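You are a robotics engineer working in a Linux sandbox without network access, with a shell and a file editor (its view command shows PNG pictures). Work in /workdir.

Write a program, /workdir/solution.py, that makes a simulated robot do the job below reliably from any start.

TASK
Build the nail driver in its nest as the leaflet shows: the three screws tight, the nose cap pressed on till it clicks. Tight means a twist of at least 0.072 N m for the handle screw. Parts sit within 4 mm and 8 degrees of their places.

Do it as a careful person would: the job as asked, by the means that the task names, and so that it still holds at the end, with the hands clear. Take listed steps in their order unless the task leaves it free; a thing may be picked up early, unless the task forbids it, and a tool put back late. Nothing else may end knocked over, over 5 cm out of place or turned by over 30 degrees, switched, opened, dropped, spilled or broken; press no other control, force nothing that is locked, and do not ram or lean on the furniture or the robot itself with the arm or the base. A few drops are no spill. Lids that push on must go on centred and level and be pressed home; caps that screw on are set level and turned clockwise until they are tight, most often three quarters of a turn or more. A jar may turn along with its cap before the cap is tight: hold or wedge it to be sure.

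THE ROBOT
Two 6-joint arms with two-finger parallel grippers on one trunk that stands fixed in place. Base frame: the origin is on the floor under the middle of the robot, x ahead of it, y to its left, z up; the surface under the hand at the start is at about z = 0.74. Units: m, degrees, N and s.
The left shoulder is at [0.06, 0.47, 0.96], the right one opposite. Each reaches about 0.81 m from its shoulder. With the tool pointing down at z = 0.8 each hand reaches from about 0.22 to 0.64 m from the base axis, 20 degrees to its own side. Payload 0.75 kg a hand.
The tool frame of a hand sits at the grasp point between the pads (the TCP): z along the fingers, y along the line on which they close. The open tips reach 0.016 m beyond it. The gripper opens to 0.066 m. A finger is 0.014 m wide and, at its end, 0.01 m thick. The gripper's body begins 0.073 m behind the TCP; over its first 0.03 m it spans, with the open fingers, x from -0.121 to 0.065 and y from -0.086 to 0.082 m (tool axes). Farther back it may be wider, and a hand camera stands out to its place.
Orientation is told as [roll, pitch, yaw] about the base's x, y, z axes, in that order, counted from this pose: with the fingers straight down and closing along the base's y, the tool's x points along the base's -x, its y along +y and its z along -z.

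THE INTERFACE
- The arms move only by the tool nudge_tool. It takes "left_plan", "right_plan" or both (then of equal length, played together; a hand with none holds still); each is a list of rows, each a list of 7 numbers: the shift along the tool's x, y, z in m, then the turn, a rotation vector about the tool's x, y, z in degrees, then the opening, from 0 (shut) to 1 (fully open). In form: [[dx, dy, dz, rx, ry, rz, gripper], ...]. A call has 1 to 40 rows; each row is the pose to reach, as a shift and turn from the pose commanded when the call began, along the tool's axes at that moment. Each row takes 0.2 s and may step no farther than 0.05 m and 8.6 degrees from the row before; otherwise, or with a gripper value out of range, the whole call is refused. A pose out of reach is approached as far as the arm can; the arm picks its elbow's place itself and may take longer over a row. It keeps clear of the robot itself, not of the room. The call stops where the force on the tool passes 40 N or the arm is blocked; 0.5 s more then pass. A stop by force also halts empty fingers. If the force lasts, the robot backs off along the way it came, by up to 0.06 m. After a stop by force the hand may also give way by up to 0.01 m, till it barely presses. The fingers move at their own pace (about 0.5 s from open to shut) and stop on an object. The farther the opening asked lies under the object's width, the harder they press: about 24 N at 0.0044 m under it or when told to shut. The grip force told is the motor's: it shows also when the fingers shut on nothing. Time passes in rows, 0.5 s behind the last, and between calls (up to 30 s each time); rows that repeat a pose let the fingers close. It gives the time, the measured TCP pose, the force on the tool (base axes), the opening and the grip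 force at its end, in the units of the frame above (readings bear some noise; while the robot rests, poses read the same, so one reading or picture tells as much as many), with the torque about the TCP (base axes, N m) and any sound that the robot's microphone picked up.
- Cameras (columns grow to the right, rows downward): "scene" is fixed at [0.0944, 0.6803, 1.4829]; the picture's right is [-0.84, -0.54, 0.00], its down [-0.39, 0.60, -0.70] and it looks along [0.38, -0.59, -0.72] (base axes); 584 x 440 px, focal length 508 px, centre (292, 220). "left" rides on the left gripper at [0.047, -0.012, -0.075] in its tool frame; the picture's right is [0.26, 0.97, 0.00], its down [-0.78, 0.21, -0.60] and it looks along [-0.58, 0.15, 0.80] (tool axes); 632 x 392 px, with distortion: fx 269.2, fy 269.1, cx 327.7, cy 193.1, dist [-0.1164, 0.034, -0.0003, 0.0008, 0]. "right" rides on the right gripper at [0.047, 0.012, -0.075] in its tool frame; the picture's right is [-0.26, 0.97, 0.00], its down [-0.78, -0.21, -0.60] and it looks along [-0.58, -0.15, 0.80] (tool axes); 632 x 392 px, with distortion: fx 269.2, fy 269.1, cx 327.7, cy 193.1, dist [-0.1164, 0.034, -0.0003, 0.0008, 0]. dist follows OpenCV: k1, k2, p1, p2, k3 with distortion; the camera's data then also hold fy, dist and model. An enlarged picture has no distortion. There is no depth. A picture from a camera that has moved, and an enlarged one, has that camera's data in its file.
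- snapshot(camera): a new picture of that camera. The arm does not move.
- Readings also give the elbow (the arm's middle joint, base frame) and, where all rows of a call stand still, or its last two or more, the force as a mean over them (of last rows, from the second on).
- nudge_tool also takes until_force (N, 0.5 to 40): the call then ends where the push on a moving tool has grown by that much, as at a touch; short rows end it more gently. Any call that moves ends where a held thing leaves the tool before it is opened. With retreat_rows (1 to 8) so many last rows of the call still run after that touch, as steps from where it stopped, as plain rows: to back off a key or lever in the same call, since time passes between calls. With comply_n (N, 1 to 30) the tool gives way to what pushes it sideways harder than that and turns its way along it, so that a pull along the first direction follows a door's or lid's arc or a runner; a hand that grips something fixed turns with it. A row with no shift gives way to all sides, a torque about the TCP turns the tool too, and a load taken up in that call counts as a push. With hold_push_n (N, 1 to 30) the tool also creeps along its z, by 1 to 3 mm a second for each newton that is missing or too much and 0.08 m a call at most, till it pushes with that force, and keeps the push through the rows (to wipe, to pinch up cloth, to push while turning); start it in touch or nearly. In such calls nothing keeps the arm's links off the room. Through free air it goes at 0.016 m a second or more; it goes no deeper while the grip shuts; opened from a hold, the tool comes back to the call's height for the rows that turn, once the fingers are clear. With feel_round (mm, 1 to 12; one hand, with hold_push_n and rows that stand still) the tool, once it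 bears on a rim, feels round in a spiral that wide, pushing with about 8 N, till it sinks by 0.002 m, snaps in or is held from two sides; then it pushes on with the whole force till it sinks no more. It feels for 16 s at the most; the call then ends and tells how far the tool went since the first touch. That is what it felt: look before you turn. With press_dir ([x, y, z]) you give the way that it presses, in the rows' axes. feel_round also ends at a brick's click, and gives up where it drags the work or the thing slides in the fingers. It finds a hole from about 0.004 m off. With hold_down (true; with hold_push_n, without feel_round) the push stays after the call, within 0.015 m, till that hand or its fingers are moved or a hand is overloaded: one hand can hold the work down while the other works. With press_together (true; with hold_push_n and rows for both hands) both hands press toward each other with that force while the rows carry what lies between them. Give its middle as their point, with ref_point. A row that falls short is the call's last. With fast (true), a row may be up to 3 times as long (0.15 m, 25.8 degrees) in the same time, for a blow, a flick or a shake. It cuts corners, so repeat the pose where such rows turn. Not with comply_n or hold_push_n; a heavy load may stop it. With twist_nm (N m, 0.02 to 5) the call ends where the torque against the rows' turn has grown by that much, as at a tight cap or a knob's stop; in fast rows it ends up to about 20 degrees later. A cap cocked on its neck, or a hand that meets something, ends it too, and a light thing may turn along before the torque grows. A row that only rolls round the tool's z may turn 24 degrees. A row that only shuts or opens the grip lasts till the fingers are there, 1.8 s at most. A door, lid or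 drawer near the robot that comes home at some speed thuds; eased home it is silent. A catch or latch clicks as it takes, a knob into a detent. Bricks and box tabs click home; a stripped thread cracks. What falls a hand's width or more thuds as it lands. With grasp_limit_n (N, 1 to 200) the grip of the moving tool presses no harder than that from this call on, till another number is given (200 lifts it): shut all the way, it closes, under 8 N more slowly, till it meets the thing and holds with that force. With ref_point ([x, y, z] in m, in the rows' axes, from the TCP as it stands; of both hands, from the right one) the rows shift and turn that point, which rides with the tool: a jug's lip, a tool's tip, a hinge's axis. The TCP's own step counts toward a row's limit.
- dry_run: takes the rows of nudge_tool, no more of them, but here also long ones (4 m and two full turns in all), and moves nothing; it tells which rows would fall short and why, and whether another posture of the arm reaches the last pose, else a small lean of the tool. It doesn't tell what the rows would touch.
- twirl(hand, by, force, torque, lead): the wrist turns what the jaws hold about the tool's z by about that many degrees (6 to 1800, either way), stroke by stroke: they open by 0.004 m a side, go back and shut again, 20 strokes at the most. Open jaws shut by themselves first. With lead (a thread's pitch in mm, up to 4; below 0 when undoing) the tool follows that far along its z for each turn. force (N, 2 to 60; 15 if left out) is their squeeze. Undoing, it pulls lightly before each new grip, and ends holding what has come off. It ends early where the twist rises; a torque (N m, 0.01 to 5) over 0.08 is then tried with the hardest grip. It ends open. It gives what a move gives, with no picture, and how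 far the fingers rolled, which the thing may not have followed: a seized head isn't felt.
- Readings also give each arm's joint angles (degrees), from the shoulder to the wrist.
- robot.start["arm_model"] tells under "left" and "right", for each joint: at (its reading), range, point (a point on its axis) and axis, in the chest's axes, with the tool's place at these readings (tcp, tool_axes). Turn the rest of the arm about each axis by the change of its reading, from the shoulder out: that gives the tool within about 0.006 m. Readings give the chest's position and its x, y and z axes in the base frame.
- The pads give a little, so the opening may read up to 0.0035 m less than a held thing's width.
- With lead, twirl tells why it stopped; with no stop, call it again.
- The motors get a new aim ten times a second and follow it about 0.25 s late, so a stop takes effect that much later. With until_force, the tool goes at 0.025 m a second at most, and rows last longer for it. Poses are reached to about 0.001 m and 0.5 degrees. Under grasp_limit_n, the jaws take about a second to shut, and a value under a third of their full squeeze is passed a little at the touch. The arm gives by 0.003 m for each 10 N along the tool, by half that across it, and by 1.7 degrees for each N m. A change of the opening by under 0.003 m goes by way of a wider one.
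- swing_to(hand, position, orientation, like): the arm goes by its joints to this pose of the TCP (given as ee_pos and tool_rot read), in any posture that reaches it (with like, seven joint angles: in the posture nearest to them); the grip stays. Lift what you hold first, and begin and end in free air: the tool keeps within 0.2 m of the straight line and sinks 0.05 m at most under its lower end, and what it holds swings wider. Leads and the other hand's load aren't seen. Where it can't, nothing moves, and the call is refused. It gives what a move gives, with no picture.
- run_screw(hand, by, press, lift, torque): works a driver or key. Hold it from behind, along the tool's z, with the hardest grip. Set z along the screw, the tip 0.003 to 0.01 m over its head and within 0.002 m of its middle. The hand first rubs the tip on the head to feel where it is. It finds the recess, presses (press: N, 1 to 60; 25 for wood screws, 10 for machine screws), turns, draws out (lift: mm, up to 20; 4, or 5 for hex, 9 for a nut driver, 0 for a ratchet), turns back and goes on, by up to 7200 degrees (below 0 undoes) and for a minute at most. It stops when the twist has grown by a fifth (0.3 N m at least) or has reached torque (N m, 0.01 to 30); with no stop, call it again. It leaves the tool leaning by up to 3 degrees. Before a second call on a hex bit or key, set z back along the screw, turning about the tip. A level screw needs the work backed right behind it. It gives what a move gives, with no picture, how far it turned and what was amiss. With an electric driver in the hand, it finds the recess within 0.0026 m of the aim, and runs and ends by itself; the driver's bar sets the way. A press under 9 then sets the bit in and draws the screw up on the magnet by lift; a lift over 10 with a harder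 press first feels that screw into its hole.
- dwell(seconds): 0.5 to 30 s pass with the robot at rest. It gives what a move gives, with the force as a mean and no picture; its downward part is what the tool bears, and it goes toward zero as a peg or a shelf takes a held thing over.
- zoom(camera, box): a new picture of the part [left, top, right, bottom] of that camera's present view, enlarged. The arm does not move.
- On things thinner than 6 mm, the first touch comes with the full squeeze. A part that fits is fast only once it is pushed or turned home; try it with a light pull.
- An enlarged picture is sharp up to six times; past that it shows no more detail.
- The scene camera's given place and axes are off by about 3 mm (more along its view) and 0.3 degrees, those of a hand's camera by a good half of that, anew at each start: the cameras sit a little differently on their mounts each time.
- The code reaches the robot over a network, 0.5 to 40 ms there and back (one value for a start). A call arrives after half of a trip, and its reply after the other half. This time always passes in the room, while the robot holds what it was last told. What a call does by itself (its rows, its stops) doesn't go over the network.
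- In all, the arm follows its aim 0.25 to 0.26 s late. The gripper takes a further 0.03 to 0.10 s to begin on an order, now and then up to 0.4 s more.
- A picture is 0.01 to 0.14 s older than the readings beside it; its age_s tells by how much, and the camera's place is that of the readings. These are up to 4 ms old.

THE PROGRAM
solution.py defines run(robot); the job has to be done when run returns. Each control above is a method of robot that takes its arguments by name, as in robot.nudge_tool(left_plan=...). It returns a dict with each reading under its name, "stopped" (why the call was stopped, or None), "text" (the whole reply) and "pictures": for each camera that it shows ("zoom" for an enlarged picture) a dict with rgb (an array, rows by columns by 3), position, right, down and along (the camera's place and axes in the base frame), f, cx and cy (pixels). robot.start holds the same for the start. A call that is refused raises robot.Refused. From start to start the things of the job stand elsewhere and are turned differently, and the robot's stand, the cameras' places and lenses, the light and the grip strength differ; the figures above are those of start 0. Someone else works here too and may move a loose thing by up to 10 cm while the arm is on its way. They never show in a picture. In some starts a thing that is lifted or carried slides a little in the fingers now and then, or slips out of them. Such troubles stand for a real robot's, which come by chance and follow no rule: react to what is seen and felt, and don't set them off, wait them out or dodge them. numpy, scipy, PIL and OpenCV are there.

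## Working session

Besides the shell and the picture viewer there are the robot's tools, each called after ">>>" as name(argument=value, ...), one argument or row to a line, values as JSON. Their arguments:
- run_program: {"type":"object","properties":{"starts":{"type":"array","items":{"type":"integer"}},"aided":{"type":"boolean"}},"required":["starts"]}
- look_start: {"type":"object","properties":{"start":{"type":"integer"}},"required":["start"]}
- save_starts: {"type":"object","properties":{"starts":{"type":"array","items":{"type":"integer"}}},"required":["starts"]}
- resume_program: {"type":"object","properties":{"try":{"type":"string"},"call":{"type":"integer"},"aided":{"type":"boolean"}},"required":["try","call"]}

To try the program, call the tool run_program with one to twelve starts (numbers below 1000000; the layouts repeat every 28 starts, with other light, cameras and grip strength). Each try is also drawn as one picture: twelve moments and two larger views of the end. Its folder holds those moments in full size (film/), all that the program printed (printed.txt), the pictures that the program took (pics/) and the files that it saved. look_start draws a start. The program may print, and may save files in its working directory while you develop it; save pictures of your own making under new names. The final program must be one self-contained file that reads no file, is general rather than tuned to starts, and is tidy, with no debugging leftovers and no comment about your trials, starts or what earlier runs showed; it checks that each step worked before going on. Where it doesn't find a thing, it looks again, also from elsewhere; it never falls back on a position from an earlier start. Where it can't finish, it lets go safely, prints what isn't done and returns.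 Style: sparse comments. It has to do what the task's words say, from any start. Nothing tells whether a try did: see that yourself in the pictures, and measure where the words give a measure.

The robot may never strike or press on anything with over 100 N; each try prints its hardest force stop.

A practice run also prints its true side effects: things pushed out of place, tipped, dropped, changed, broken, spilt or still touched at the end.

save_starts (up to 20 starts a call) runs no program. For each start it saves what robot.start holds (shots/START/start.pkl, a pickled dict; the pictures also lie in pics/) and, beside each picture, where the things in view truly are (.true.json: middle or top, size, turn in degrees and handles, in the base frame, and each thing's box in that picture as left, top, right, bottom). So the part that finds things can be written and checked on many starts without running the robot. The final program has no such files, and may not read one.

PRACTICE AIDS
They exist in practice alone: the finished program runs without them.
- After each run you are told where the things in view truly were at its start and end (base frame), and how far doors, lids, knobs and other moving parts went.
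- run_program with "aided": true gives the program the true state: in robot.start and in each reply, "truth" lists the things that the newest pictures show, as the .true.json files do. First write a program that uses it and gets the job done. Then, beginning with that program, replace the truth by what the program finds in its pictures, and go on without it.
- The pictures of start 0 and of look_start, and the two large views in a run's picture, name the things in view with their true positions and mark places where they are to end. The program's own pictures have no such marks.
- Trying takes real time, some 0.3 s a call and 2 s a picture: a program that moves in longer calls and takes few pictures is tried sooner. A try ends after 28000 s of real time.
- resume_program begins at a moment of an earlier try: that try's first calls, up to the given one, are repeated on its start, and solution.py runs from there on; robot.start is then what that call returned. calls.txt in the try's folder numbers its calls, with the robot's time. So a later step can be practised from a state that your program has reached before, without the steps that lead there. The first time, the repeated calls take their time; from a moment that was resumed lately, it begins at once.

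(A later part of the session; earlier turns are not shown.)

```bash
cd /workdir && cat src/a_geom.py src/b_shape.py src/c_view.py
```

```text
"""Builds the nail driver in its nest, guided by the hand cameras."""
import itertools
from collections import namedtuple
from contextlib import contextmanager
from functools import lru_cache

import cv2
import numpy as np
from scipy.optimize import least_squares
from scipy.spatial import ConvexHull, cKDTree
from scipy.spatial.transform import Rotation

MM = 0.001
DEG = np.pi / 180
TABLE = 0.74
PLATE = 0.006
X, Y, Z = np.eye(3)
inv = np.linalg.inv
norm = np.linalg.norm


class Failed(Exception):
    """A step did not work."""


# ---------------------------------------------------------------- geometry

def rot(v):
    return cv2.Rodrigues(np.asarray(v, float))[0]


def rotvec(R):
    return Rotation.from_matrix(R).as_rotvec()


def frame(R=np.eye(3), p=(0, 0, 0)):
    T = np.eye(4)
    T[:3, :3], T[:3, 3] = R, p
    return T


def shift(x=0.0, y=0.0, z=0.0):
    """A shift given in mm."""
    return frame(p=np.array([x, y, z]) * MM)


def turn(axis, degrees):
    return frame(rot(np.asarray(axis) * degrees * DEG))


def flat(x, y, z, yaw):
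    return frame(rot(Z * yaw), (x, y, z))


def twist(d):
    return frame(rot(d[3:]), d[:3])


def untwist(T):
    return np.r_[T[:3, 3], rotvec(T[:3, :3])]


def apply(T, P):
    return np.asarray(P) @ T[:3, :3].T + T[:3, 3]


def unit(v):
    return v / np.sqrt(np.sum(v * v, axis=-1, keepdims=True) + 1e-24)


def heading(T):
    return np.arctan2(T[1, 0], T[0, 0])


def angle(a, b):
    return np.arccos(np.clip(unit(a) @ unit(b), -1, 1)) / DEG


def spread(move, tilt):
    """Covariance of a pose from its deviations in mm and degrees."""
    return np.diag(np.r_[np.ones(3) * move * MM, np.ones(3) * tilt * DEG] ** 2 + 1e-14)


def carried(T, cov):
    """The covariance of a pose's error, as felt in a frame T that rides with it."""
    R, A = T[:3, :3].T, np.zeros((6, 6))
    A[:3, :3] = A[3:, 3:] = R
    A[:3, 3:] = R @ np.cross(np.eye(3), T[:3, 3]).T
    return A @ cov @ A.T


# ---------------------------------------------------------------- shapes (in mm)

# How a thing's edge shows: weights on log RGB that fall on going outward, and on any contrast where that fails.
ANY, LIGHT, DARK = (0, 0, 0, .5), (.3, .5, .2, 0), (-.3, -.5, -.2, 0)
BLACK, STEEL, METAL = (-1.7, -.25, 1.45, 0), (-1.3, 0, .7, 0), (-1.5, 0, 1.5, .5)
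GREY, GOLD, RED, GREEN = (-1.5, 0, 1.5, 0), (.6, .4, -1, 0), (1, -.7, -.3, 0), (-1, 1, 0, 0)
WOOD, PAD, WIRE, CHROME = (.8, .4, -.6, 0), (.3, -.8, .2, 0), (0, 0, 0, .28), (0, 0, 0, .7)


class Solid:
    """A convex body."""

    def __init__(self, corners, look=None):
        self.corners = np.asarray(corners, float) * MM
        self.planes = np.unique(ConvexHull(self.corners).equations.round(7), axis=0)
        self.look, self.centre = look, self.corners.mean(axis=0)
        self.radius = norm(self.corners - self.centre, axis=1).max() + MM

    def hides(self, eye, P, margin):
        sight, centre = P - eye, self.centre - eye
        aside = centre @ centre - (sight @ centre) ** 2 / np.einsum('ij,ij->i', sight, sight)
        near = aside < (self.radius + margin) ** 2
        if near.any():
            normals, offsets = self.planes[:, :3], self.planes[:, 3] - margin
            start, slope = normals @ eye + offsets, sight[near] @ normals.T + 1e-15
            t = -start / slope
            near[near] = np.where(slope < 0, t, 0).max(axis=1) < np.where(slope > 0, t, 1).min(axis=1, initial=1)
        return near

    def cloud(self, step):
        points = [self.corners]
        for a, b, c in self.corners[ConvexHull(self.corners).simplices]:
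            n = int(max(norm(b - a), norm(c - a), norm(c - b)) / step) + 1
            u, v = np.array(np.triu_indices(n + 1))[..., None] / n
            points.append(a + u * (b - a) + (1 - v) * (c - a))
        points = np.vstack(points)
        return points[np.unique(np.round(points / (0.7 * step)), axis=0, return_index=True)[1]]

    def top(self, T, xy):
        """The height of the body at T over these places; 0 beside it."""
        normals = self.planes[:, :3] @ T[:3, :3].T
        rise = np.where(abs(normals[:, 2]) < 1e-6, 1e-6, normals[:, 2])
        z = (normals @ T[:3, 3] - self.planes[:, 3] - xy @ normals[:, :2].T) / rise
        upper = z[..., rise > 0].min(axis=-1)
        return upper * (upper >= z[..., rise < 0].max(axis=-1))


class Rim:
    """An edge line; it runs anticlockwise round its face, seen from outside."""

    def __init__(self, points, facing=Z, look=ANY, closed=True):
        points = np.asarray(points, float) * MM
        self.points = np.vstack([points, points[:1]]) if closed else points
        self.facing, self.look = np.asarray(facing, float), look


class Shape:
    """Solids, of which the first `surfaces` may bear other things, with more edge lines."""

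    def __init__(self, solids, rims=(), surfaces=0):
        self.solids, self.rims, self.surfaces = list(solids), list(rims), surfaces
        self.corners = np.vstack([s.corners for s in self.solids])
        self.middle = (self.corners.min(axis=0) + self.corners.max(axis=0)) / 2
        self.members, self.guises = [(self, np.eye(4))], [self]

    def hides(self, eye, P, margin):
        return np.any([s.hides(eye, P, margin) for s in self.solids], axis=0)

    def cloud(self, step):
        """Points on the solids' surfaces, about `step` mm apart."""
        return np.vstack([s.cloud(step * MM) for s in self.solids])

    def edges(self, T, step):
        """Visible edge points, their directions and looks, with the shape at T before a camera."""
        eye = inv(T)[:3, 3]
        rows = [np.zeros((0, 10))]
        rows += [dotted(r.points, r.look, step) for r in self.rims if (eye - r.points[0]) @ r.facing > 0]
        for s in self.solids:
            seen = apply(T, s.corners)
            if s.look and seen[:, 2].min() > 0.01:
                ring = cv2.convexHull(np.float32(seen[:, :2] / seen[:, 2:]), clockwise=True, returnPoints=False)[:, 0]
                line = dotted(s.corners[np.append(ring, ring[0])], s.look, step)
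                for other in self.solids:
                    if other is not s and other.look == s.look and norm(other.centre - s.centre) < other.radius + s.radius:
                        line = line[~other.hides(eye, 2 * line[:, :3] - eye, -0.2 * MM)]
                rows.append(line)
        rows = np.vstack(rows)
        return rows[~self.hides(eye, rows[:, :3], -0.2 * MM)]


class Coil(Shape):
    """A spring, which shows in a different guise for each way that it may have rolled."""

    def __init__(self, length, radius, wire, turns):
        super().__init__([lathe([(-length / 2, radius + wire), (length / 2, radius + wire)], STEEL)])
        a = np.linspace(0, 2 * np.pi * turns, 16 * turns + 1)
        self.line = np.c_[length * (a / a[-1] - 0.5), -radius * np.sin(a), radius * np.cos(a)] * MM
        self.wire = wire * MM
        self.guises = [Group([(self, turn(X, a))]) for a in range(0, 360, 90)]

    def edges(self, T, step):
        eye, rows = inv(T)[:3, 3], dotted(self.line, WIRE, 1.5 * step)
        sights = rows[:, :3] - eye
        aside = unit(np.cross(sights, rows[:, 3:6])) * self.wire
        rows = np.vstack([np.c_[rows[:, :3] + s * aside, s * rows[:, 3:6], rows[:, 6:]] for s in (1, -1)])
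        middles = unit(dotted(self.line, WIRE, self.wire / 2)[:, :3] - eye)
        gaps = cKDTree(middles).query(unit(rows[:, :3] - eye))[0] * norm(rows[:, :3] - eye, axis=1)
        return rows[gaps > 0.9 * self.wire]


class Group:
    """Shapes that are looked for together, from (shape, pose) pairs."""

    def __init__(self, members):
        self.members, self.guises = members, [self]
        self.corners = np.vstack([apply(T, shape.corners) for shape, T in members])
        self.middle = self.corners.mean(axis=0)


def dotted(line, look, step):
    parts = np.diff(line, axis=0)
    ends = np.cumsum(norm(parts, axis=1))
    at = np.arange(step / 2, ends[-1], step)
    k = np.searchsorted(ends, at)
    along = unit(parts[k])
    return np.hstack([line[k + 1] - along * (ends[k] - at)[:, None], along, np.tile(look, (len(at), 1))])


def circle(centre, radius, axis=Z, n=24):
    a = np.arange(n)[:, None] * 2 * np.pi / n
    u = unit(np.cross(axis, (0.6, 0.8, 0.01)))
    return np.asarray(centre) + radius * (np.cos(a) * u + np.sin(a) * np.cross(axis, u))


def lathe(profile, look=None, axis=X, at=(0, 0, 0)):
    return Solid(np.vstack([circle(at + s * axis, r, axis) for s, r in profile]), look)


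def block(xs, ys, zs, look=None):
    return Solid(list(itertools.product(xs, ys, zs)), look)


def slab(xs, ys, zs, radii, bevels, look):
    """A block with rounded upright edges and bevels below and above."""
    def ring(inset, z):
        (x0, x1), (y0, y1) = np.array([xs, ys]) + (inset, -inset)
        return level(rounded(np.c_[(x0, x1, x1, x0), (y0, y0, y1, y1), radii]), z)
    return Solid(np.vstack([ring(bevels[0], zs[0]), ring(0, zs[0] + bevels[0]),
                            ring(0, zs[1] - bevels[1]), ring(bevels[1], zs[1])]), look)


def level(points, z):
    return np.c_[points, np.full(len(points), z)]


def rounded(corners):
    """An outline from (x, y, corner radius) rows."""
    corners, out = np.array(corners, float), []
    for before, (*at, r), after in zip(np.roll(corners, 1, 0), corners, np.roll(corners, -1, 0)):
        u, v = unit(before[:2] - at), unit(after[:2] - at)
        for a in np.linspace(0, np.pi / 2, 6 if r else 1):
            out.append(at + r * (u * (1 - np.sin(a)) + v * (1 - np.cos(a))))
    return np.array(out)


# ---------------------------------------------------------------- pictures

def agreement(fall, looks):
    """How well the falls of log RGB (points, colours, rows, columns) across edge points agree with their looks."""
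    shown = np.einsum('ncvu,nc->nvu', fall, np.float32(looks[:, :3]))
    shown, plain = shown / (abs(shown) + 0.08), looks[:, 3] > 0
    contrast = np.sqrt(np.einsum('ncvu,ncvu->nvu', fall[plain], fall[plain]))
    shown[plain] += contrast / (contrast + 0.16) * (1 - np.maximum(shown[plain], 0))
    return shown


class View:
    """An undistorted picture, the camera's believed pose and what is known to block its sight."""

    def __init__(self, picture, pose, blockers=()):
        self.rgb = np.ascontiguousarray(picture['rgb'])
        self.f, self.centre = picture['f'], np.array([picture['cx'], picture['cy']]) - 0.5
        self.size = np.array(self.rgb.shape[1::-1])
        self.pose = pose
        self.blockers = []
        for shape, T in blockers:
            uv = self.project(apply(T, shape.corners))
            self.blockers.append((shape, inv(T) @ pose, uv.min(axis=0) - 5, uv.max(axis=0) + 5))

    @property
    @lru_cache(6)
    def soft(self):
        return cv2.GaussianBlur(self.rgb.astype(np.float32), (0, 0), 0.7) + 10

    def pixels(self, P):
        """Pixels of points given in the camera's frame."""
        return self.centre + self.f * P[..., :2] / np.maximum(P[..., 2:], 1e-3)

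    def project(self, P):
        return self.pixels(apply(inv(self.pose), P))

    def sample(self, pixels):
        pixels = np.float32(pixels)
        return cv2.remap(self.soft, pixels[..., 0], pixels[..., 1], cv2.INTER_LINEAR, borderMode=cv2.BORDER_REPLICATE)

    def free(self, P, subject=None):
        """Which points of the camera's frame are in the picture and not hidden by anything but the subject."""
        uv = self.pixels(P)
        ok = (P[:, 2] > 0.02) & (uv > 2).all(axis=1) & (uv < self.size - 3).all(axis=1)
        for shape, back, low, high in self.blockers:
            behind = ok & (uv > low).all(axis=1) & (uv < high).all(axis=1)
            if shape is not subject and behind.any():
                nearer = P[behind] - 5 * MM * unit(P[behind])
                ok[behind] = ~shape.hides(back[:3, 3], apply(back, nearer), 0.7 * MM)
        return ok

    def edges(self, shape, T, gap=5):
        """Edge points of the shape at T (camera's frame), their pixels, outward normals and looks."""
        step, rows = gap * np.clip(apply(T, shape.corners)[:, 2].mean(), 0.07, 3) / self.f, []
        for member, M in shape.members:
            line = member.edges(T @ M, step)
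            line = line[self.free(apply(T @ M, line[:, :3]), member)]
            rows.append(np.c_[apply(M, line[:, :3]), line[:, 3:6] @ M[:3, :3].T, line[:, 6:]])
        rows = np.vstack(rows)
        uv = self.pixels(apply(T, rows[:, :3]))
        along = unit(self.pixels(apply(T, rows[:, :3] + 1e-4 * rows[:, 3:6])) - uv)
        return rows[:, :3], uv, np.c_[-along[:, 1], along[:, 0]], rows[:, 6:]

    def strength(self, uv, normals, looks, offsets):
        """How well an edge shows at each offset along each normal."""
        at = uv[:, None] + offsets[..., None] * normals[:, None]
        inner, outer = self.sample(at - normals[:, None]), self.sample(at + normals[:, None])
        fall, light = np.log(inner / outer), (inner + outer).sum(axis=2)
        shown, plain = np.einsum('nkc,nc->nk', fall, looks[:, :3]), looks[:, 3:]
        shown = np.where((shown.max(axis=1, keepdims=True) < 0.09) & (plain > 0), plain * norm(fall, axis=2), shown)
        return shown * light / light.mean(axis=1, keepdims=True)

    def fit(self, shape, pose, cov, reach=8, start=None):
        """Fits the shape's edges, with `pose` and `cov` as the prior.

        Gives the pose, its covariance and the share of the edges that were found.
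        """
        prior, weight = inv(self.pose) @ pose, inv(cov)
        T = prior if start is None else inv(self.pose) @ start
        for wide in np.geomspace(reach, 2.5, 6):
            P, uv, normals, looks = self.edges(shape, T)
            if len(P) < 8:
                return pose, cov, 0.0
            offsets = np.arange(-np.ceil(wide) - 1, np.ceil(wide) + 1.1, 0.5)
            s = self.strength(uv, normals, looks, offsets)
            before, peak, after = s[:, :-2], s[:, 1:-1], s[:, 2:]
            merit = np.sqrt(np.maximum(peak, 0)) * (peak >= before) * (peak > after)
            pick = np.arange(len(P)), np.argmax(merit * np.exp(-(offsets[1:-1] / wide) ** 2), axis=1)
            bend = np.maximum(2 * peak[pick] - before[pick] - after[pick], 1e-6)
            found = offsets[1:-1][pick[1]] + np.clip(0.25 * (after[pick] - before[pick]) / bend, -.5, .5)
            trust = np.clip((merit[pick] ** 2 - 0.02) / 0.08, 0, 1)
            goal = uv + found[:, None] * normals
            for _ in range(4):
                seen = apply(T, P)
                miss = np.sum((goal - self.pixels(seen)) * normals, axis=1)
                slope = np.c_[normals, -np.sum(normals * seen[:, :2], axis=1) / seen[:, 2]] * self.f / seen[:, 2:]
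                slope = slope @ T[:3, :3]
                J = np.c_[slope, np.cross(P, slope)]
                w = trust / (1 + (miss / (0.3 * wide)) ** 2) ** 2 / max(2.0, len(P) / 60)
                info = weight + J.T @ (w[:, None] * J)
                T = T @ twist(np.linalg.solve(info, J.T @ (w * miss) - weight @ untwist(inv(prior) @ T)))
        return self.pose @ T, inv(info), float(np.mean(trust * (abs(miss) < 1.3)))

    def search(self, shape, poses, reach):
        """Slides each pose across the picture by up to `reach` pixels; gives the best one and where it slid to."""
        blur = max(1.0, reach / 14)
        n = int(reach / blur)
        corners = np.clip(self.project(np.vstack([apply(T, shape.corners) for T in poses])), 0, self.size)
        near = 1 - 0.1 * np.sum((np.mgrid[-n:n + 1, -n:n + 1] / max(n, 1)) ** 2, axis=0)
        low = np.int32(np.clip(corners.min(axis=0) - reach - 4, 0, self.size - 8 * blur))
        high = np.int32(np.clip(corners.max(axis=0) + reach + 4, low + 8 * blur, self.size))
        crop = self.soft[low[1]:high[1], low[0]:high[0]]
        small = cv2.GaussianBlur(np.log(cv2.resize(crop, None, fx=1 / blur, fy=1 / blur, interpolation=cv2.INTER_AREA)), (0, 0), 0.8)
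        slopes = np.array([cv2.split(cv2.Sobel(small, -1, *d, ksize=1, scale=-0.5)) for d in ((1, 0), (0, 1))])
        slopes = np.pad(slopes, [(0, 0)] * 2 + [(n + 1, n + 2)] * 2)
        windows = np.lib.stride_tricks.sliding_window_view(slopes, (2 * n + 1,) * 2, (2, 3))
        results, gap = [], max(2.5 * blur, np.ptp(corners, axis=0).max() / 50)
        for pose in poses:
            T = inv(self.pose) @ pose
            P, uv, normals, looks = self.edges(shape, T, gap)
            u, v = (np.int32((uv - low + 0.5) / blur) + 1).T
            fall = np.einsum('dcnvu,nd->ncvu', windows[:, :, v, u], np.float32(normals))
            score = agreement(fall, looks).sum(axis=0) * near
            v, u = np.unravel_index(np.argmax(score), score.shape)
            T[:2, 3] += np.array([u - n, v - n]) * blur * (apply(T, P)[:, 2].mean() if len(P) else 0) / self.f
            results.append((score.max() / (len(uv) + 10), pose, self.pose @ T))
        return max(results, key=lambda r: r[0])[1:]

    def sees(self, shape, pose):
        """The share of the shape's edges that are in sight."""
        T = inv(self.pose) @ pose
        if not self.free(apply(T, shape.corners), shape).any():
            return 0.0
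        rows = shape.edges(T, np.ptp(shape.corners) / 20)
        return self.free(apply(T, rows[:, :3]), shape).sum() / max(len(rows), 1)

    def track(self, shape, poses, cov, reach):
        """Finds the shape within `reach` mm of one of these poses."""
        T = inv(self.pose) @ poses[0]
        depths = apply(T, self.edges(shape, T, 12)[0])[:, 2]
        pixels = reach * MM * self.f / max(depths.mean() if len(depths) else 0.2, 0.05)
        found = [(guise, *self.search(guise, poses, pixels)) for guise in shape.guises]
        return max((self.fit(guise, pose, cov, max(5, pixels / 8), start) for guise, pose, start in found), key=lambda fit: fit[2])

    def covered(self, solids):
        """The pixels that (solid, pose before the camera) pairs cover."""
        mask = np.zeros(self.rgb.shape[:2], np.float32)
        for solid, T in solids:
            seen = apply(T, solid.corners)
            if seen[:, 2].max() > 0.02:
                seen[:, 2] = np.maximum(seen[:, 2], 0.01)
                cv2.fillConvexPoly(mask, cv2.convexHull(np.int32(self.pixels(seen))), 1)
        return mask

    def clear(self):
        """The pixels that show nothing known, bare surfaces aside."""
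        known = [(solid, inv(back)) for shape, back, _, _ in self.blockers for solid in shape.solids[shape.surfaces:]]
        return np.uint8(1 - cv2.dilate(self.covered(known), np.ones((7, 7))))
```

```bash
cd /workdir && cat src/d_arm.py src/e_parts.py
```

```text
# ---------------------------------------------------------------- arms

UPPER, FORE, HAND, SPAN = np.array([0.06, 0, 0.3]), 0.3, 0.2, 66.0
STRETCH = 0.598
LOWEST = np.array([-170, -100, 5, -170, 12, -170]) * DEG
HIGHEST = np.array([170, 69, 172, 170, 122, 170]) * DEG
GIVE = np.array([0.2, 0.4, 0.22, 1.4, 0.6, 3.3])
NOTICED = np.array([0.05, 0.06, 0.1, 0.15, 0.12, 0.25]) * DEG
DOWN = np.diag([-1.0, 1, -1])


TIP = np.array([2.9, 0, 17.15])


def fingers(width):
    solids = []
    for s in (-1, 1):
        def cut(z, xs, ys):
            return [(x, s * (width / 2 + y), z) for x in xs for y in ys]
        solids += [Solid(cut(TIP[2], (-2.06, 7.93), (0.1, 1.94)) + cut(-20, (-15, 15.5), (3.6, 17.9)), DARK),
                   Solid(cut(-19, (-15, 15.5), (3, 17.9)) + cut(-38, (-22, 22), (4, 24))
                         + cut(-47, (-26, 29), (5, 24)) + cut(-73, (-26, 29), (5, 24)))]
    return Shape(solids)


PALM = Shape([block((-22, 22), (-86, 86), (-103, -72)), block((20, 66), (-24, 24), (-94, -69)),
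              Solid([(x, y, z) for x, z in ((-106, -94), (-121, -118), (-80, -142), (-30, -135), (-30, -85))
                     for y in (-26, 26)]),
              block((-34, 34), (-34, 34), (-235, -100))])
FINGER_POINTS = np.vstack([s.cloud(step * MM) for s, step in zip(fingers(0).solids, (2, 6, 2, 6))])
PALM_POINTS = PALM.cloud(12)
OPEN = fingers(SPAN)
HAND_POINTS = np.vstack([PALM.cloud(22), OPEN.cloud(15)])
FOREARM_POINTS = Shape([block((-30, 30), (-30, 30), (-200, 30))]).cloud(15)


class Lost(Failed):
    """A part is not where it was thought to be, or has left the fingers."""


class Blocked(Failed):
    """An arm cannot get to where it is wanted."""


class Arm:
    """One arm. Its joints sag and stick, so each command leads the wanted angles by a learned amount."""

    def __init__(self, robot, name):
        self.robot, self.name = robot, name
        self.side = s = 1 if name == 'right' else -1
        self.shoulder = np.array([0.06, -s * 0.47, 0.96])
        axes = np.array([[-s * .2562, .9666, 0], [-.7756, -s * .2058, -.5966], [-.5767, -s * .1527, .8025]])
        self.mount = frame(rot(rotvec(axes.T)), (0.0471, s * 0.0126, -0.075))
        self.offsets = np.zeros(6)
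        self.learned = np.zeros((3, 6))
        self.opening, self.load, self.clicked = SPAN, 0.0, False
        self.held = self.hold = self.held_width = None
        self.read(robot.start)
        self.aim, self.adrift = self.angles, True

    def read(self, reply):
        self.angles = np.delete(reply[self.name + '_joint angles'], 2) * DEG
        self.width = reply[self.name + '_grip_width'] / MM
        return reply

    @property
    def joints(self):
        return self.angles + self.offsets

    @property
    def pose(self):
        return self.forward(self.joints)

    def links(self, q):
        waist = rot(Z * self.side * q[0])
        fore = waist @ rot(Y * (q[1] + q[2]))
        return waist @ rot(Y * q[1]), fore, fore @ rot(Z * self.side * q[3]) @ rot(Y * q[4]) @ rot(Z * self.side * q[5])

    def forward(self, q):
        upper, fore, tool = self.links(q)
        return frame(tool, self.shoulder + upper @ UPPER + FORE * fore[:, 2] + HAND * tool[:, 2])

    def forearm(self, T):
        return frame(self.links(self.inverse(T))[1], T[:3, 3] - HAND * T[:3, 2])

    def body(self, T):
        """Points on the hand, the forearm and what is held."""
        return np.vstack([apply(T, HAND_POINTS), apply(self.forearm(T), FOREARM_POINTS)]
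                         + ([apply(T @ self.hold, self.held.points)] if self.held else []))

    def stretch(self, T):
        return norm(T[..., :3, 3] - HAND * T[..., :3, 2] - self.shoulder, axis=-1)

    def inverse(self, T):
        """The joint angles for a pose, or for the nearest one within reach."""
        wrist = T[:3, 3] - HAND * T[:3, 2] - self.shoulder
        upper, bend = norm(UPPER), np.arctan2(UPPER[0], UPPER[2])
        elbow = np.arccos((min(norm(wrist), STRETCH + 0.003) ** 2 - upper ** 2 - FORE ** 2) / (2 * upper * FORE))
        lift = np.arccos(unit(wrist)[2]) - np.arctan2(FORE * np.sin(elbow), upper + FORE * np.cos(elbow)) - bend
        waist = np.arctan2(wrist[1], wrist[0])
        M = (rot(Z * waist) @ rot(Y * (lift + elbow + bend))).T @ T[:3, :3]
        return np.array([self.side * waist, lift, elbow + bend, self.side * np.arctan2(M[1, 2], M[0, 2]),
                         np.arccos(np.clip(M[2, 2], -1, 1)), self.side * np.arctan2(M[2, 1], -M[2, 0])])

    def reaches(self, T, margin=0, beyond=0.0):
        wrist = T[:3, 3] - HAND * T[:3, 2]
        if not 0.25 < self.stretch(T) < STRETCH + beyond or (wrist[0] < 0.2 - 3 * beyond and abs(wrist[1]) < 0.35):
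            return False
        q = self.inverse(T) - self.offsets
        return bool((np.minimum(q - LOWEST, HIGHEST - q) > margin * DEG * np.array([1, 0.2, 1, 1, 1, 1])).all())

    def strain(self, T):
        """How awkward tool poses are; infinite out of reach."""
        stretch, lean = self.stretch(T), np.arccos(np.clip(-T[..., 2, 2], -1, 1)) / DEG
        cost = (lean / 35) ** 2 + (np.maximum(stretch - 0.555, 0) / 0.02) ** 2
        return np.where((stretch < STRETCH - 0.007) & (lean < 75), cost, np.inf)

    def lead(self, q, way, force=np.zeros(3)):
        """How far the command must lie beyond the joints to move them this way (0: to stay) against a force."""
        upper, fore, tool = self.links(q)
        axes = np.array([self.side * Z, upper[:, 1], upper[:, 1], self.side * fore[:, 2],
                         fore @ rot(Z * self.side * q[3]) @ Y, self.side * tool[:, 2]])
        levers = HAND * tool[:, 2] + np.outer([1, 1, 1, 0, 0, 0], FORE * fore[:, 2])
        levers[:2] += upper @ UPPER
        torque = np.sum(axes * np.cross(levers, force + self.load * Z), axis=1)
        out = np.sin(q[1] + 0.2) - 0.7
        sag = np.r_[0, -1.42 - 1.1 * out, -0.25, 0.5 * axes[3:] @ np.cross(tool[:, 2], Z)]
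        friction = np.array([0.16, 1.2 + 0.6 * out, 0.5, 0.17, 0.3, 0.3])
        return (sag + way * friction + GIVE * torque) * DEG + self.learned[np.int32(way), np.arange(6)]

    def settle(self):
        """Makes the commanded pose known again, without moving."""
        aim = self.angles + self.lead(self.joints, np.zeros(6))
        T = self.forward(aim)
        try:
            reply = self.read(self.robot.swing_to(
                hand=self.name, position=T[:3, 3].tolist(),
                orientation=Rotation.from_matrix(T[:3, :3] @ DOWN).as_euler('xyz', degrees=True).tolist()))
        except self.robot.Refused as refusal:
            log('REFUSED', refusal)
            return
        self.aim, self.adrift = (self.angles, True) if reply['stopped'] else (aim, False)

    def steps(self, a, b):
        """Joint angles from a to b, in steps that are short enough for rows."""
        d = untwist(inv(self.forward(a)) @ self.forward(b))
        n = int(max(norm(d[:3]) / 0.045, norm(d[3:]) / (7.8 * DEG))) + 1
        if n == 1:
            return [b]
        points = np.linspace(a, b, n + 1)
        return sum((self.steps(*pair) for pair in zip(points, points[1:])), [])

    def play(self, aims, **options):
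        """Sends commanded joint angles."""
        start, steps = self.pose, sum((self.steps(*pair) for pair in zip([self.aim, *aims], aims)), [])
        for first in range(0, len(steps), 40):
            back = inv(self.forward(self.aim))
            rows = [untwist(back @ self.forward(q)) for q in steps[first:first + 40]]
            plan = [[*d[:3], *d[3:] / DEG, self.opening / SPAN] for d in rows]
            reply = self.read(self.robot.nudge_tool(**{self.name + '_plan': plan}, **options))
            self.aim = steps[first:first + 40][-1]
            self.clicked |= 'snap' in reply['text'] or 'click' in reply['text']
            if reply['stopped'] or 'out of reach' in reply['text'] or 'would meet' in reply['text']:
                log('STOP', reply['stopped'], '%.3f' % self.stretch(self.pose), said(reply))
                self.aim, self.adrift = self.angles, True
                break
        if self.held and self.width < self.held_width - 3:
            part, self.held, self.load = self.held, None, 0.0
            part.trail = np.array([apply(T @ self.hold, part.shape.middle) for T in (start, self.pose)])
            raise Lost(part)
        return reply

    def follow(self, path, free=True, force=None, seconds=0.4, bearing=np.zeros(3)):
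        """Moves along a list of joint angles, ends with a push if asked, and rests with the joints unstrained."""
        aims, way, anchor = [], np.zeros(6), self.joints
        for q in path:
            moved = abs(q - anchor) > NOTICED
            way = np.where(moved, np.sign(q - anchor), way)
            if not aims:
                aims.append(anchor + self.lead(anchor, way))
            anchor = np.where(moved, q, anchor)
            aims.append(q + self.lead(q, way, bearing))
        if force is not None:
            aims += [q + self.lead(q, way, force * t) for t in (0.25, 0.5, 0.75, 1)]
        aims += aims[-1:] * round(seconds / 0.2) + [q + self.lead(q, np.zeros(6))]
        reply = self.play(np.array(aims) - self.offsets)
        if free and self.adrift:
            self.settle()
        elif free:
            miss = np.clip(q - self.joints, -0.5 * DEG, 0.5 * DEG) * abs(way)
            self.learned[np.int32(way), np.arange(6)] += 0.25 * miss
            self.learned[0] = self.learned[1:].mean(axis=0)
        return reply

    def straight(self, goal, step=0.012, start=None):
        start = self.pose if start is None else start
        move, spin = goal[:3, 3] - start[:3, 3], rotvec(goal[:3, :3] @ start[:3, :3].T)
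        n = int(max(norm(move) / step, norm(spin) / (5 * DEG))) + 1
        return [self.inverse(frame(rot(spin * t) @ start[:3, :3], start[:3, 3] + move * t))
                for t in np.arange(1, n + 1) / n]

    def sweep(self, goal, start=None):
        """A path by the joints, with the hand's height changing evenly."""
        start = self.pose if start is None else start
        a, b = self.inverse(start), self.inverse(goal)
        n = int(max(norm(goal[:3, 3] - start[:3, 3]) / 0.03, abs(b - a).max() / (6 * DEG))) + 1
        path = []
        for t in np.arange(1, n + 1) / n:
            T = self.forward(a + (b - a) * t)
            T[2, 3] = max(T[2, 3], start[2, 3] + (goal[2, 3] - start[2, 3]) * t)
            path.append(self.inverse(T))
        return path

    def miss(self, goal):
        """How far, in mm, the fingertips or the held part's leading point are from where this pose puts them."""
        point = apply(self.hold, self.held.lead) if self.held else TIP * MM
        return (apply(goal, point) - apply(self.pose, point)) / MM

    def go(self, goal, within=np.inf, step=0.012):
        """Goes straight through free air to a pose, and corrects until it is `within` so many mm."""
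        for _ in range(5):
            if not self.follow(self.straight(goal, step))['stopped'] and norm(self.miss(goal) * (1, 1, 0.6)) < within:
                break

    def feel(self, goal, step=0.004):
        """Goes slowly toward a pose, as far as what it meets lets it."""
        self.follow(self.straight(goal, step), False)

    def rub(self, goal):
        """Circles wider and wider round a pose with a light push; tells whether what is held has slipped in."""
        height = self.pose[2, 3]
        for radius in (1.5, 2.3, 3.1, 3.9, 4.8):
            ring = np.vstack([circle(-MM * Z, radius * MM, Z, 10)] * 2)[:14]
            poses = [frame(p=p) @ goal @ turn(Z, np.sin(1.1 * k + 3 * radius)) for k, p in enumerate(ring)]
            self.follow([self.inverse(T) for T in poses], False, seconds=0.2, bearing=-1.5 * Z)
            log('rub', radius, (self.pose - goal)[:3, 3] / MM, '%.1f' % ((height - self.pose[2, 3]) / MM))
            if self.pose[2, 3] < height - 1.6 * MM:
                return True
        return False

    def push(self, goal, force, seconds):
        """Goes to a pose, presses on what the hand meets there, and eases off again."""
        return self.follow([self.inverse(goal)], False, force, seconds)

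    def grip(self, opening, **options):
        self.opening = float(np.clip(opening, 0, SPAN))
        return self.play([self.aim] * 3, **options)

    def take(self, part, hold):
        self.held, self.hold, self.held_width, self.load = part, hold, self.width, part.weight
        self.clicked = False

    def let_go(self, gap):
        self.held, self.load = None, 0.0
        self.grip(self.held_width + 2 + gap)

    def picture(self, box):
        return self.robot.zoom(camera=self.name, box=[int(v) for v in box])['pictures']['zoom']

# ---------------------------------------------------------------- the things
# The nest's frame: x from the handle's rear to its nose, z up from the plate, the grip toward -y.

HALF = 17
HOLES = [(9.3, -6), (132.1, -28), (25.3, -93.8)]
PEGS = [(9.3, 10), (117, -28)]
PINS = [(-5.4, 0), (30, 25.4), (120, 25.4), (155.4, 14.5), (155.4, -14.5), (85, -25.4), (3.6, -86), (46.4, -86)]
BOLTS = [(85, -105.5), (186.4, -105.5), (186.4, -51.5)]
POCKETS = [(41.1, 61.8), (66, 74.7), (79, 105.7), (109.8, 132.1), (136.3, 143)]
NEST = Shape([block((-17, 202.7), (-121.9, 36.1), (-1.2, -0.9), GREY), block((186.5, 199), (-15.5, 15.5), (0, 13))]
             + [lathe([(0, 4.8), (7, 4.8), (11.3, 2.9)], DARK, Z, (x, y, 0)) for x, y in PINS]
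             + [lathe([(0, 7), (4, 7)], None, Z, (x, y, 0)) for x, y in BOLTS], surfaces=1)
BOARD = Shape([block((-120, 120), (-56, 56), (0, 8), ANY)]
              + [block((x - 5, x + 5), (14, 41), (8, 18)) for x in (-100, -24)]
              + [block((x - a, x + a), (y - b, y + b), (8, 10.4)) for x, y, a, b in (
                  (-83, -32, 22, 10), (-4, -32, 18, 10), (51, -32, 7, 11), (96, -32, 6, 8), (87, 27.5, 17, 11))], surfaces=1)
SOCKETS = [(-48, 0), (-8, 0), (32, 0)]
STAND = Shape([block((-74.7, 74.7), (-24, 24), (0, 21), ANY)], [Rim(circle((*at, 21.5), 3), look=DARK) for at in SOCKETS])
RACK = Shape([block((-38, 38), (-34.5, 126.5), (-6, 60), ANY),
              lathe([(86, 12), (169, 15), (175, 14), (183, 10)], GOLD, Z, (0, 90, 0))])
LEAFLET = Shape([Solid([(x, y, z) for x, z in ((-1, 0), (154, 280), (200, 0)) for y in (-210, 210)])],
                [Rim([(45, 210, 85), (0, 210, 5), (0, -210, 5), (45, -210, 85)], (-.87, 0, .5), GREY, False)])


def shell(height, bevels):
    return [slab(xs, ys, (0, height), radii, bevels, RED) for xs, ys, radii in (
        ((0, 149.7), (-19.9, 19.9), (5.5, 4.5, 4.5, 5.5)), ((9, 41), (-104.7, 0), (7.3, 7.3, 0, 0)),
        ((109.7, 140.7), (-36.8, 0), (6.2, 6.2, 0, 0)))]


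def pegged_half():
    sides = [[(18.2, 0), (18.2, 11.2), (32.9, 11.2), (32.9, 9.2), (41.1, 9.2)]]
    sides += [[(a, 9.2), (a, 16.8), (b, 16.8), (b, 9.2)] for a, b in POCKETS]
    lines = [np.array(line)[::-s] * (1, s) for line in sides for s in (1, -1)]
    slot = np.array([(41, 10.4), (37.9, 10.4), (37.9, 16.8), (29.1, 16.8), (29.1, 4.8), (12, 4.8)])
    lines.append(np.vstack([slot, slot[::-1] * (1, -1)]) + (0, -39.9))
    lines.append([(12.2, -83.6), (37.9, -83.6), (37.9, -59.9), (12.2, -59.9), (12.2, -83.6)])
    rims = [Rim(level(line, HALF), look=DARK, closed=False) for line in lines]
    rims += [Rim(circle((*at, HALF), 2.7), look=DARK) for at in HOLES]
    pegs = [lathe([(HALF, 2.4), (HALF + 5, 2)], None, Z, (*at, 0)) for at in PEGS]
    return Shape(shell(HALF, (3, 0)) + pegs, rims)


CLOSED = Shape(shell(2 * HALF, (3, 3)), [Rim(circle((*at, 2 * HALF), 3.1), look=DARK) for at in HOLES])
HEAD = Shape([lathe([(0, 4.4), (2.6, 4.4), (4, 3.5)], METAL, Z)], [Rim(circle((0, 0, 4), 2.9))])
RESTING, RECESS = 4.6, 2.0


def rod(look, *steps):
    """A turned part from (start, end, radius) steps."""
    return Shape([lathe([(a, r - 0.7), (a + 0.7, r), (b - 0.7, r), (b, r - 0.7)], look) for a, b, r in steps])


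# A grasp's skew is how the part turns as the fingers shut on it.
STRAIGHT = np.eye(4)
Grasp = namedtuple('Grasp', 'pose width cost skew', defaults=[STRAIGHT])


def pinches(at, across, width, depth, cost=0.0, leans=range(-45, 46, 5)):
    """Grasps round a point, with the fingers' lowest corner `depth` mm below it."""
    grasps = []
    for y, lean in itertools.product((across, -across), leans):
        R = rot(y * lean * DEG) @ np.c_[np.cross(Z, y), y, -Z]
        slope = -R[2, 0]
        along = np.clip(7 * slope, -3.5, 3.5)
        p = at - R @ (TIP + along * X) - Z * (depth - slope * (5 * np.sign(slope) - along))
        grasps.append(Grasp(frame(R, p * MM), width, cost))
    return grasps


class Thing:
    """Something on the table; its pose is None while unknown."""

    def __init__(self, name, shape):
        self.name, self.shape, self.pose = name, shape, None
        self.relief = None, []

    @property
    def middle(self):
        return apply(self.pose, self.shape.middle)


class Part(Thing):
    """A loose part. It belongs at `home`, gets there by `route` (mm along the nest and up) and may fall `drop` mm.

    It looks alike when turned about `axis`, if it has one.
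    """

    def __init__(self, name, shape, home, grasps, route, drop=1.0, axis=None, weight=0.0, cradle=None):
        super().__init__(name, shape)
        self.home, self.grasps, self.route, self.drop = shift(*home), grasps, route, drop
        self.axis, self.weight, self.cradle, self.spares = axis, weight, cradle, list(grasps)
        self.spins = self.plays = np.array([np.eye(4)] if axis is None else [turn(axis, a) for a in range(0, 360, 5)])
        self.points, self.lead, self.size = shape.cloud(6), shape.middle, np.ptp(shape.corners) / MM
        self.fitted, self.cradled, self.sought, self.trail = False, cradle is not None, False, None
        self.look = next((s.look for s in shape.solids if s.look), DARK)
        self.rests, self.room, self.sway, self.tight = [(np.eye(4), range(0, 360, 12))], (-3.5, 3.5), 4, False
        self.slack = 3.7 if axis is None else 4.2


def make_parts():
    def half(name, shape, z):
        grasps = pinches((58, 0, HALF), Y, 40, 10) + pinches((70, 0, HALF), Y, 40, 10, 0.1)
        grasps += pinches((98, 0, HALF), Y, 40, 10, 0.6) + pinches((25, -66, HALF), X, 32, 10, 1.5)
        grasps += pinches((125, -8.5, HALF), Y, 57, 10, 3) + pinches((25, -98, HALF), X, 32, 10, 3)
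        part = Part(name, shape, (0, 0, z), grasps, [(0, 16), (0, 0)], weight=0.7)
        for a in (-24, -12, 12, 24):
            skew = shift(64) @ turn(Z, a) @ shift(-64)
            part.spares += [g._replace(skew=skew) for g in pinches((64, 0, HALF), Y, 40, 10, 1 + abs(a) / 24)]
        return part

    def round_part(name, shape, home, width, holds, route, drop, cradle, weight=0.0):
        grasps = sum((pinches((x, 0, 0), Y, width, depth, cost) for x, depth, cost in holds), [])
        return Part(name, shape, (*home, HALF), grasps, route, drop, X, weight, shift(*cradle))

    drilled = Shape(shell(HALF, (0, 3)), [Rim(circle((*at, HALF), 3.1), look=DARK) for at in HOLES])
    buffer = Shape([lathe([(-7, 9.8), (-5.8, 11), (5.8, 11), (7, 9.8)], METAL)])
    tee = [(11.1, 9.6), (-5.7, 9.6), (-5.7, 15.5), (-11.8, 15.5)]
    button = Shape([slab((-12, -5.5), (-15.7, 15.7), (-7, 7), [0.8] * 4, (0.5, 0.5), BLACK),
                    slab((-8, 11.3), (-9.8, 9.8), (-7, 7), [0.8] * 4, (0.5, 0.5), BLACK)],
                   [Rim([(x, s * y, s * 7) for x, y in tee + [(x, -y) for x, y in tee[::-1]]], s * Z, BLACK) for s in (1, -1)])
    screw = Shape([lathe([(-24.9, 1.7), (-24.1, 2.3), (0, 2.3)], CHROME, Z), Solid(HEAD.corners / MM, CHROME)], HEAD.rims)
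    cap = Shape([lathe([(-17, 10.7), (-16.7, 11), (15.7, 11), (17, 9.7)], CHROME)],
                [Rim(circle((x, 0, 0), r, X), s * X, CHROME) for x, r, s in ((-17, 8.5, -1), (-8.2, 11, -1), (-9.2, 11, 1), (17, 4.5, 1))])
    cross = np.vstack([apply(turn(Z, a), [(5.1, -1.2, 220), (5.1, 1.2, 220), (1.2, 1.2, 220)]) for a in (0, 90, 180, 270)])
    pads = [Rim([(s * 20.7, s * y, z) for y, z in ((-12.9, 126), (12.9, 126), (12.9, 190), (-12.9, 190))], s * X, PAD)
            for s in (1, -1)]
    driver = Shape([slab((-20.7, 20.7), (-20.7, 20.7), (112.3, 220), [6.4] * 4, (5.6, 5.6), GREEN),
                    block((-3.6, 3.6), (-30.5, -10), (98.5, 105.5), RED), block((-3.6, 3.6), (10, 21), (98.5, 105.5)),
                    lathe([(86, 7), (94, 14.2), (112.3, 14.2)], DARK, Z), lathe([(0, 1), (7, 3), (86, 3.4)], None, Z)],
                   [Rim(cross, look=LIGHT), *pads])
    screw_grasps = pinches((0, 0, 1), Y, 9, 4, 0, range(-45, 1, 5))
    lying = [Grasp(turn(Y, -90) @ g.pose, 9, 1.0) for g in pinches((0, 0, 0), Y, 9, 3, 0, range(-20, 41, 5))]
    screw_grasps += [g for g in lying if g.pose[2, 0] < 0 and g.pose[2, 2] < -0.49]
    parts = [
        half('pegged half', pegged_half(), 0),
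        round_part('tube', rod(METAL, (-67.5, 24, 8.5), (-55.7, -50.1, 12.9), (0, 67.5, 6.8)), (192.5, 0), 17,
               [(-18, 5, 0), (-12, 5, 0.1), (0, 5, 0.5), (14, 5, 1)], [(0, 14), (0, 0)], 2, (-37.5, 27.5, 22), 1.3),
        round_part('buffer', buffer, (25.5, 0), 22, [(0, 2, 0)], [(2, 13), (2, 7), (-1, 7), (-0.5, 2)], 6.5, (51, -32, 19)),
        round_part('ram', rod(GOLD, (-26.5, 17.4, 8.75), (0, 26.5, 3.8)), (97, 0), 17.5,
               [(-6, 3, 0), (-11, 3, 0.6), (-1, 3, 0.6)], [(-3.5, 12), (-3.5, 0)], 6, (-78, -32, 17), 0.9),
        round_part('ram spring', Coil(36.4, 7.8, 1, 7), (51.3, 0), 18,
               [(-2, 3, 0), (-8, 3, 0.5), (4, 3, 0.5)], [(0, 21), (0, 0)], 6, (-4, -32, 17)),
        round_part('button spring', Coil(16, 3.95, 0.55, 6), (20.8, -39.9), 9, [(0, 1, 0)], [(2, 10), (2, 3.5)], 5, (96, -32, 12.5)),
        Part('button', button, (42.8, -39.9, HALF),
             pinches((5, 0, 7), Y, 20, 6) + pinches((3, 0, 7), Y, 20, 5, 0.2) + pinches((-9, 0, 7), Y, 32, 5, 0.6),
             [(7, 15), (7, 9), (-0.7, 9), (-0.7, 0)], 2),
        half('drilled half', drilled, HALF),
        *[Part('screw', screw, (*at, 2 * HALF), screw_grasps, [(0, 28), (0, 21.5), (0, 11)], 12, Z) for at in HOLES],
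        round_part('cap', cap, (254, 0), 22, [(4, 4, 0), (0, 4, 0.3)], [(31, 0), (16, 0)], 0, (87, 27.5, 19)),
        Part('driver', driver, (0, 0, 0), pinches((0, 0, 142), Y, 41, 4, 0, (60, 65, 70)), [(0, 0)], weight=2.5),
    ]
    cap = parts[-2]
    cap.lead, cap.slack, cap.sway, cap.room, cap.look = -17 * MM * X, 3, 1.2, (-3, 19), METAL
    for part in parts[2], parts[4], parts[5]:
        part.plays = np.concatenate([part.spins, turn(Z, 180) @ part.spins])
    for part, length in (parts[2], 14), (parts[3], 53), (cap, 34):
        part.spares += pinches((0, 0, 0), X, length, 3, 1, [0])
    cap.spares += pinches((0, 0, 0), Y, 22, 2, 0.8)
    parts[1].rests = [(turn(Y, 2.5), range(0, 360, 5))]
    parts[2].rests += [(turn(Y, 90), [0])]
    cap.rests += [(turn(Y, a), [0]) for a in (90, -90)]
    parts[7].route = [(0, 16), (0, 7), (0, 0)]
    parts[3].room, parts[4].room, parts[5].room = (-9, 13), (-4, 13), (-3.5, 7)
    parts[6].spares += pinches((-0.3, 0, 7), X, 23.3, 8, 0.3)
    parts[-1].plays, parts[-1].lead = parts[-3].spins, np.zeros(3)
    for part in parts:
        if part.name == 'screw':
            part.lead, part.slack, part.spares = -25 * MM * Z, 3, screw_grasps + lying
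            part.rests = [(np.eye(4), [0]), (turn(Y, 85.5), range(0, 360, 20))]
    return parts
```

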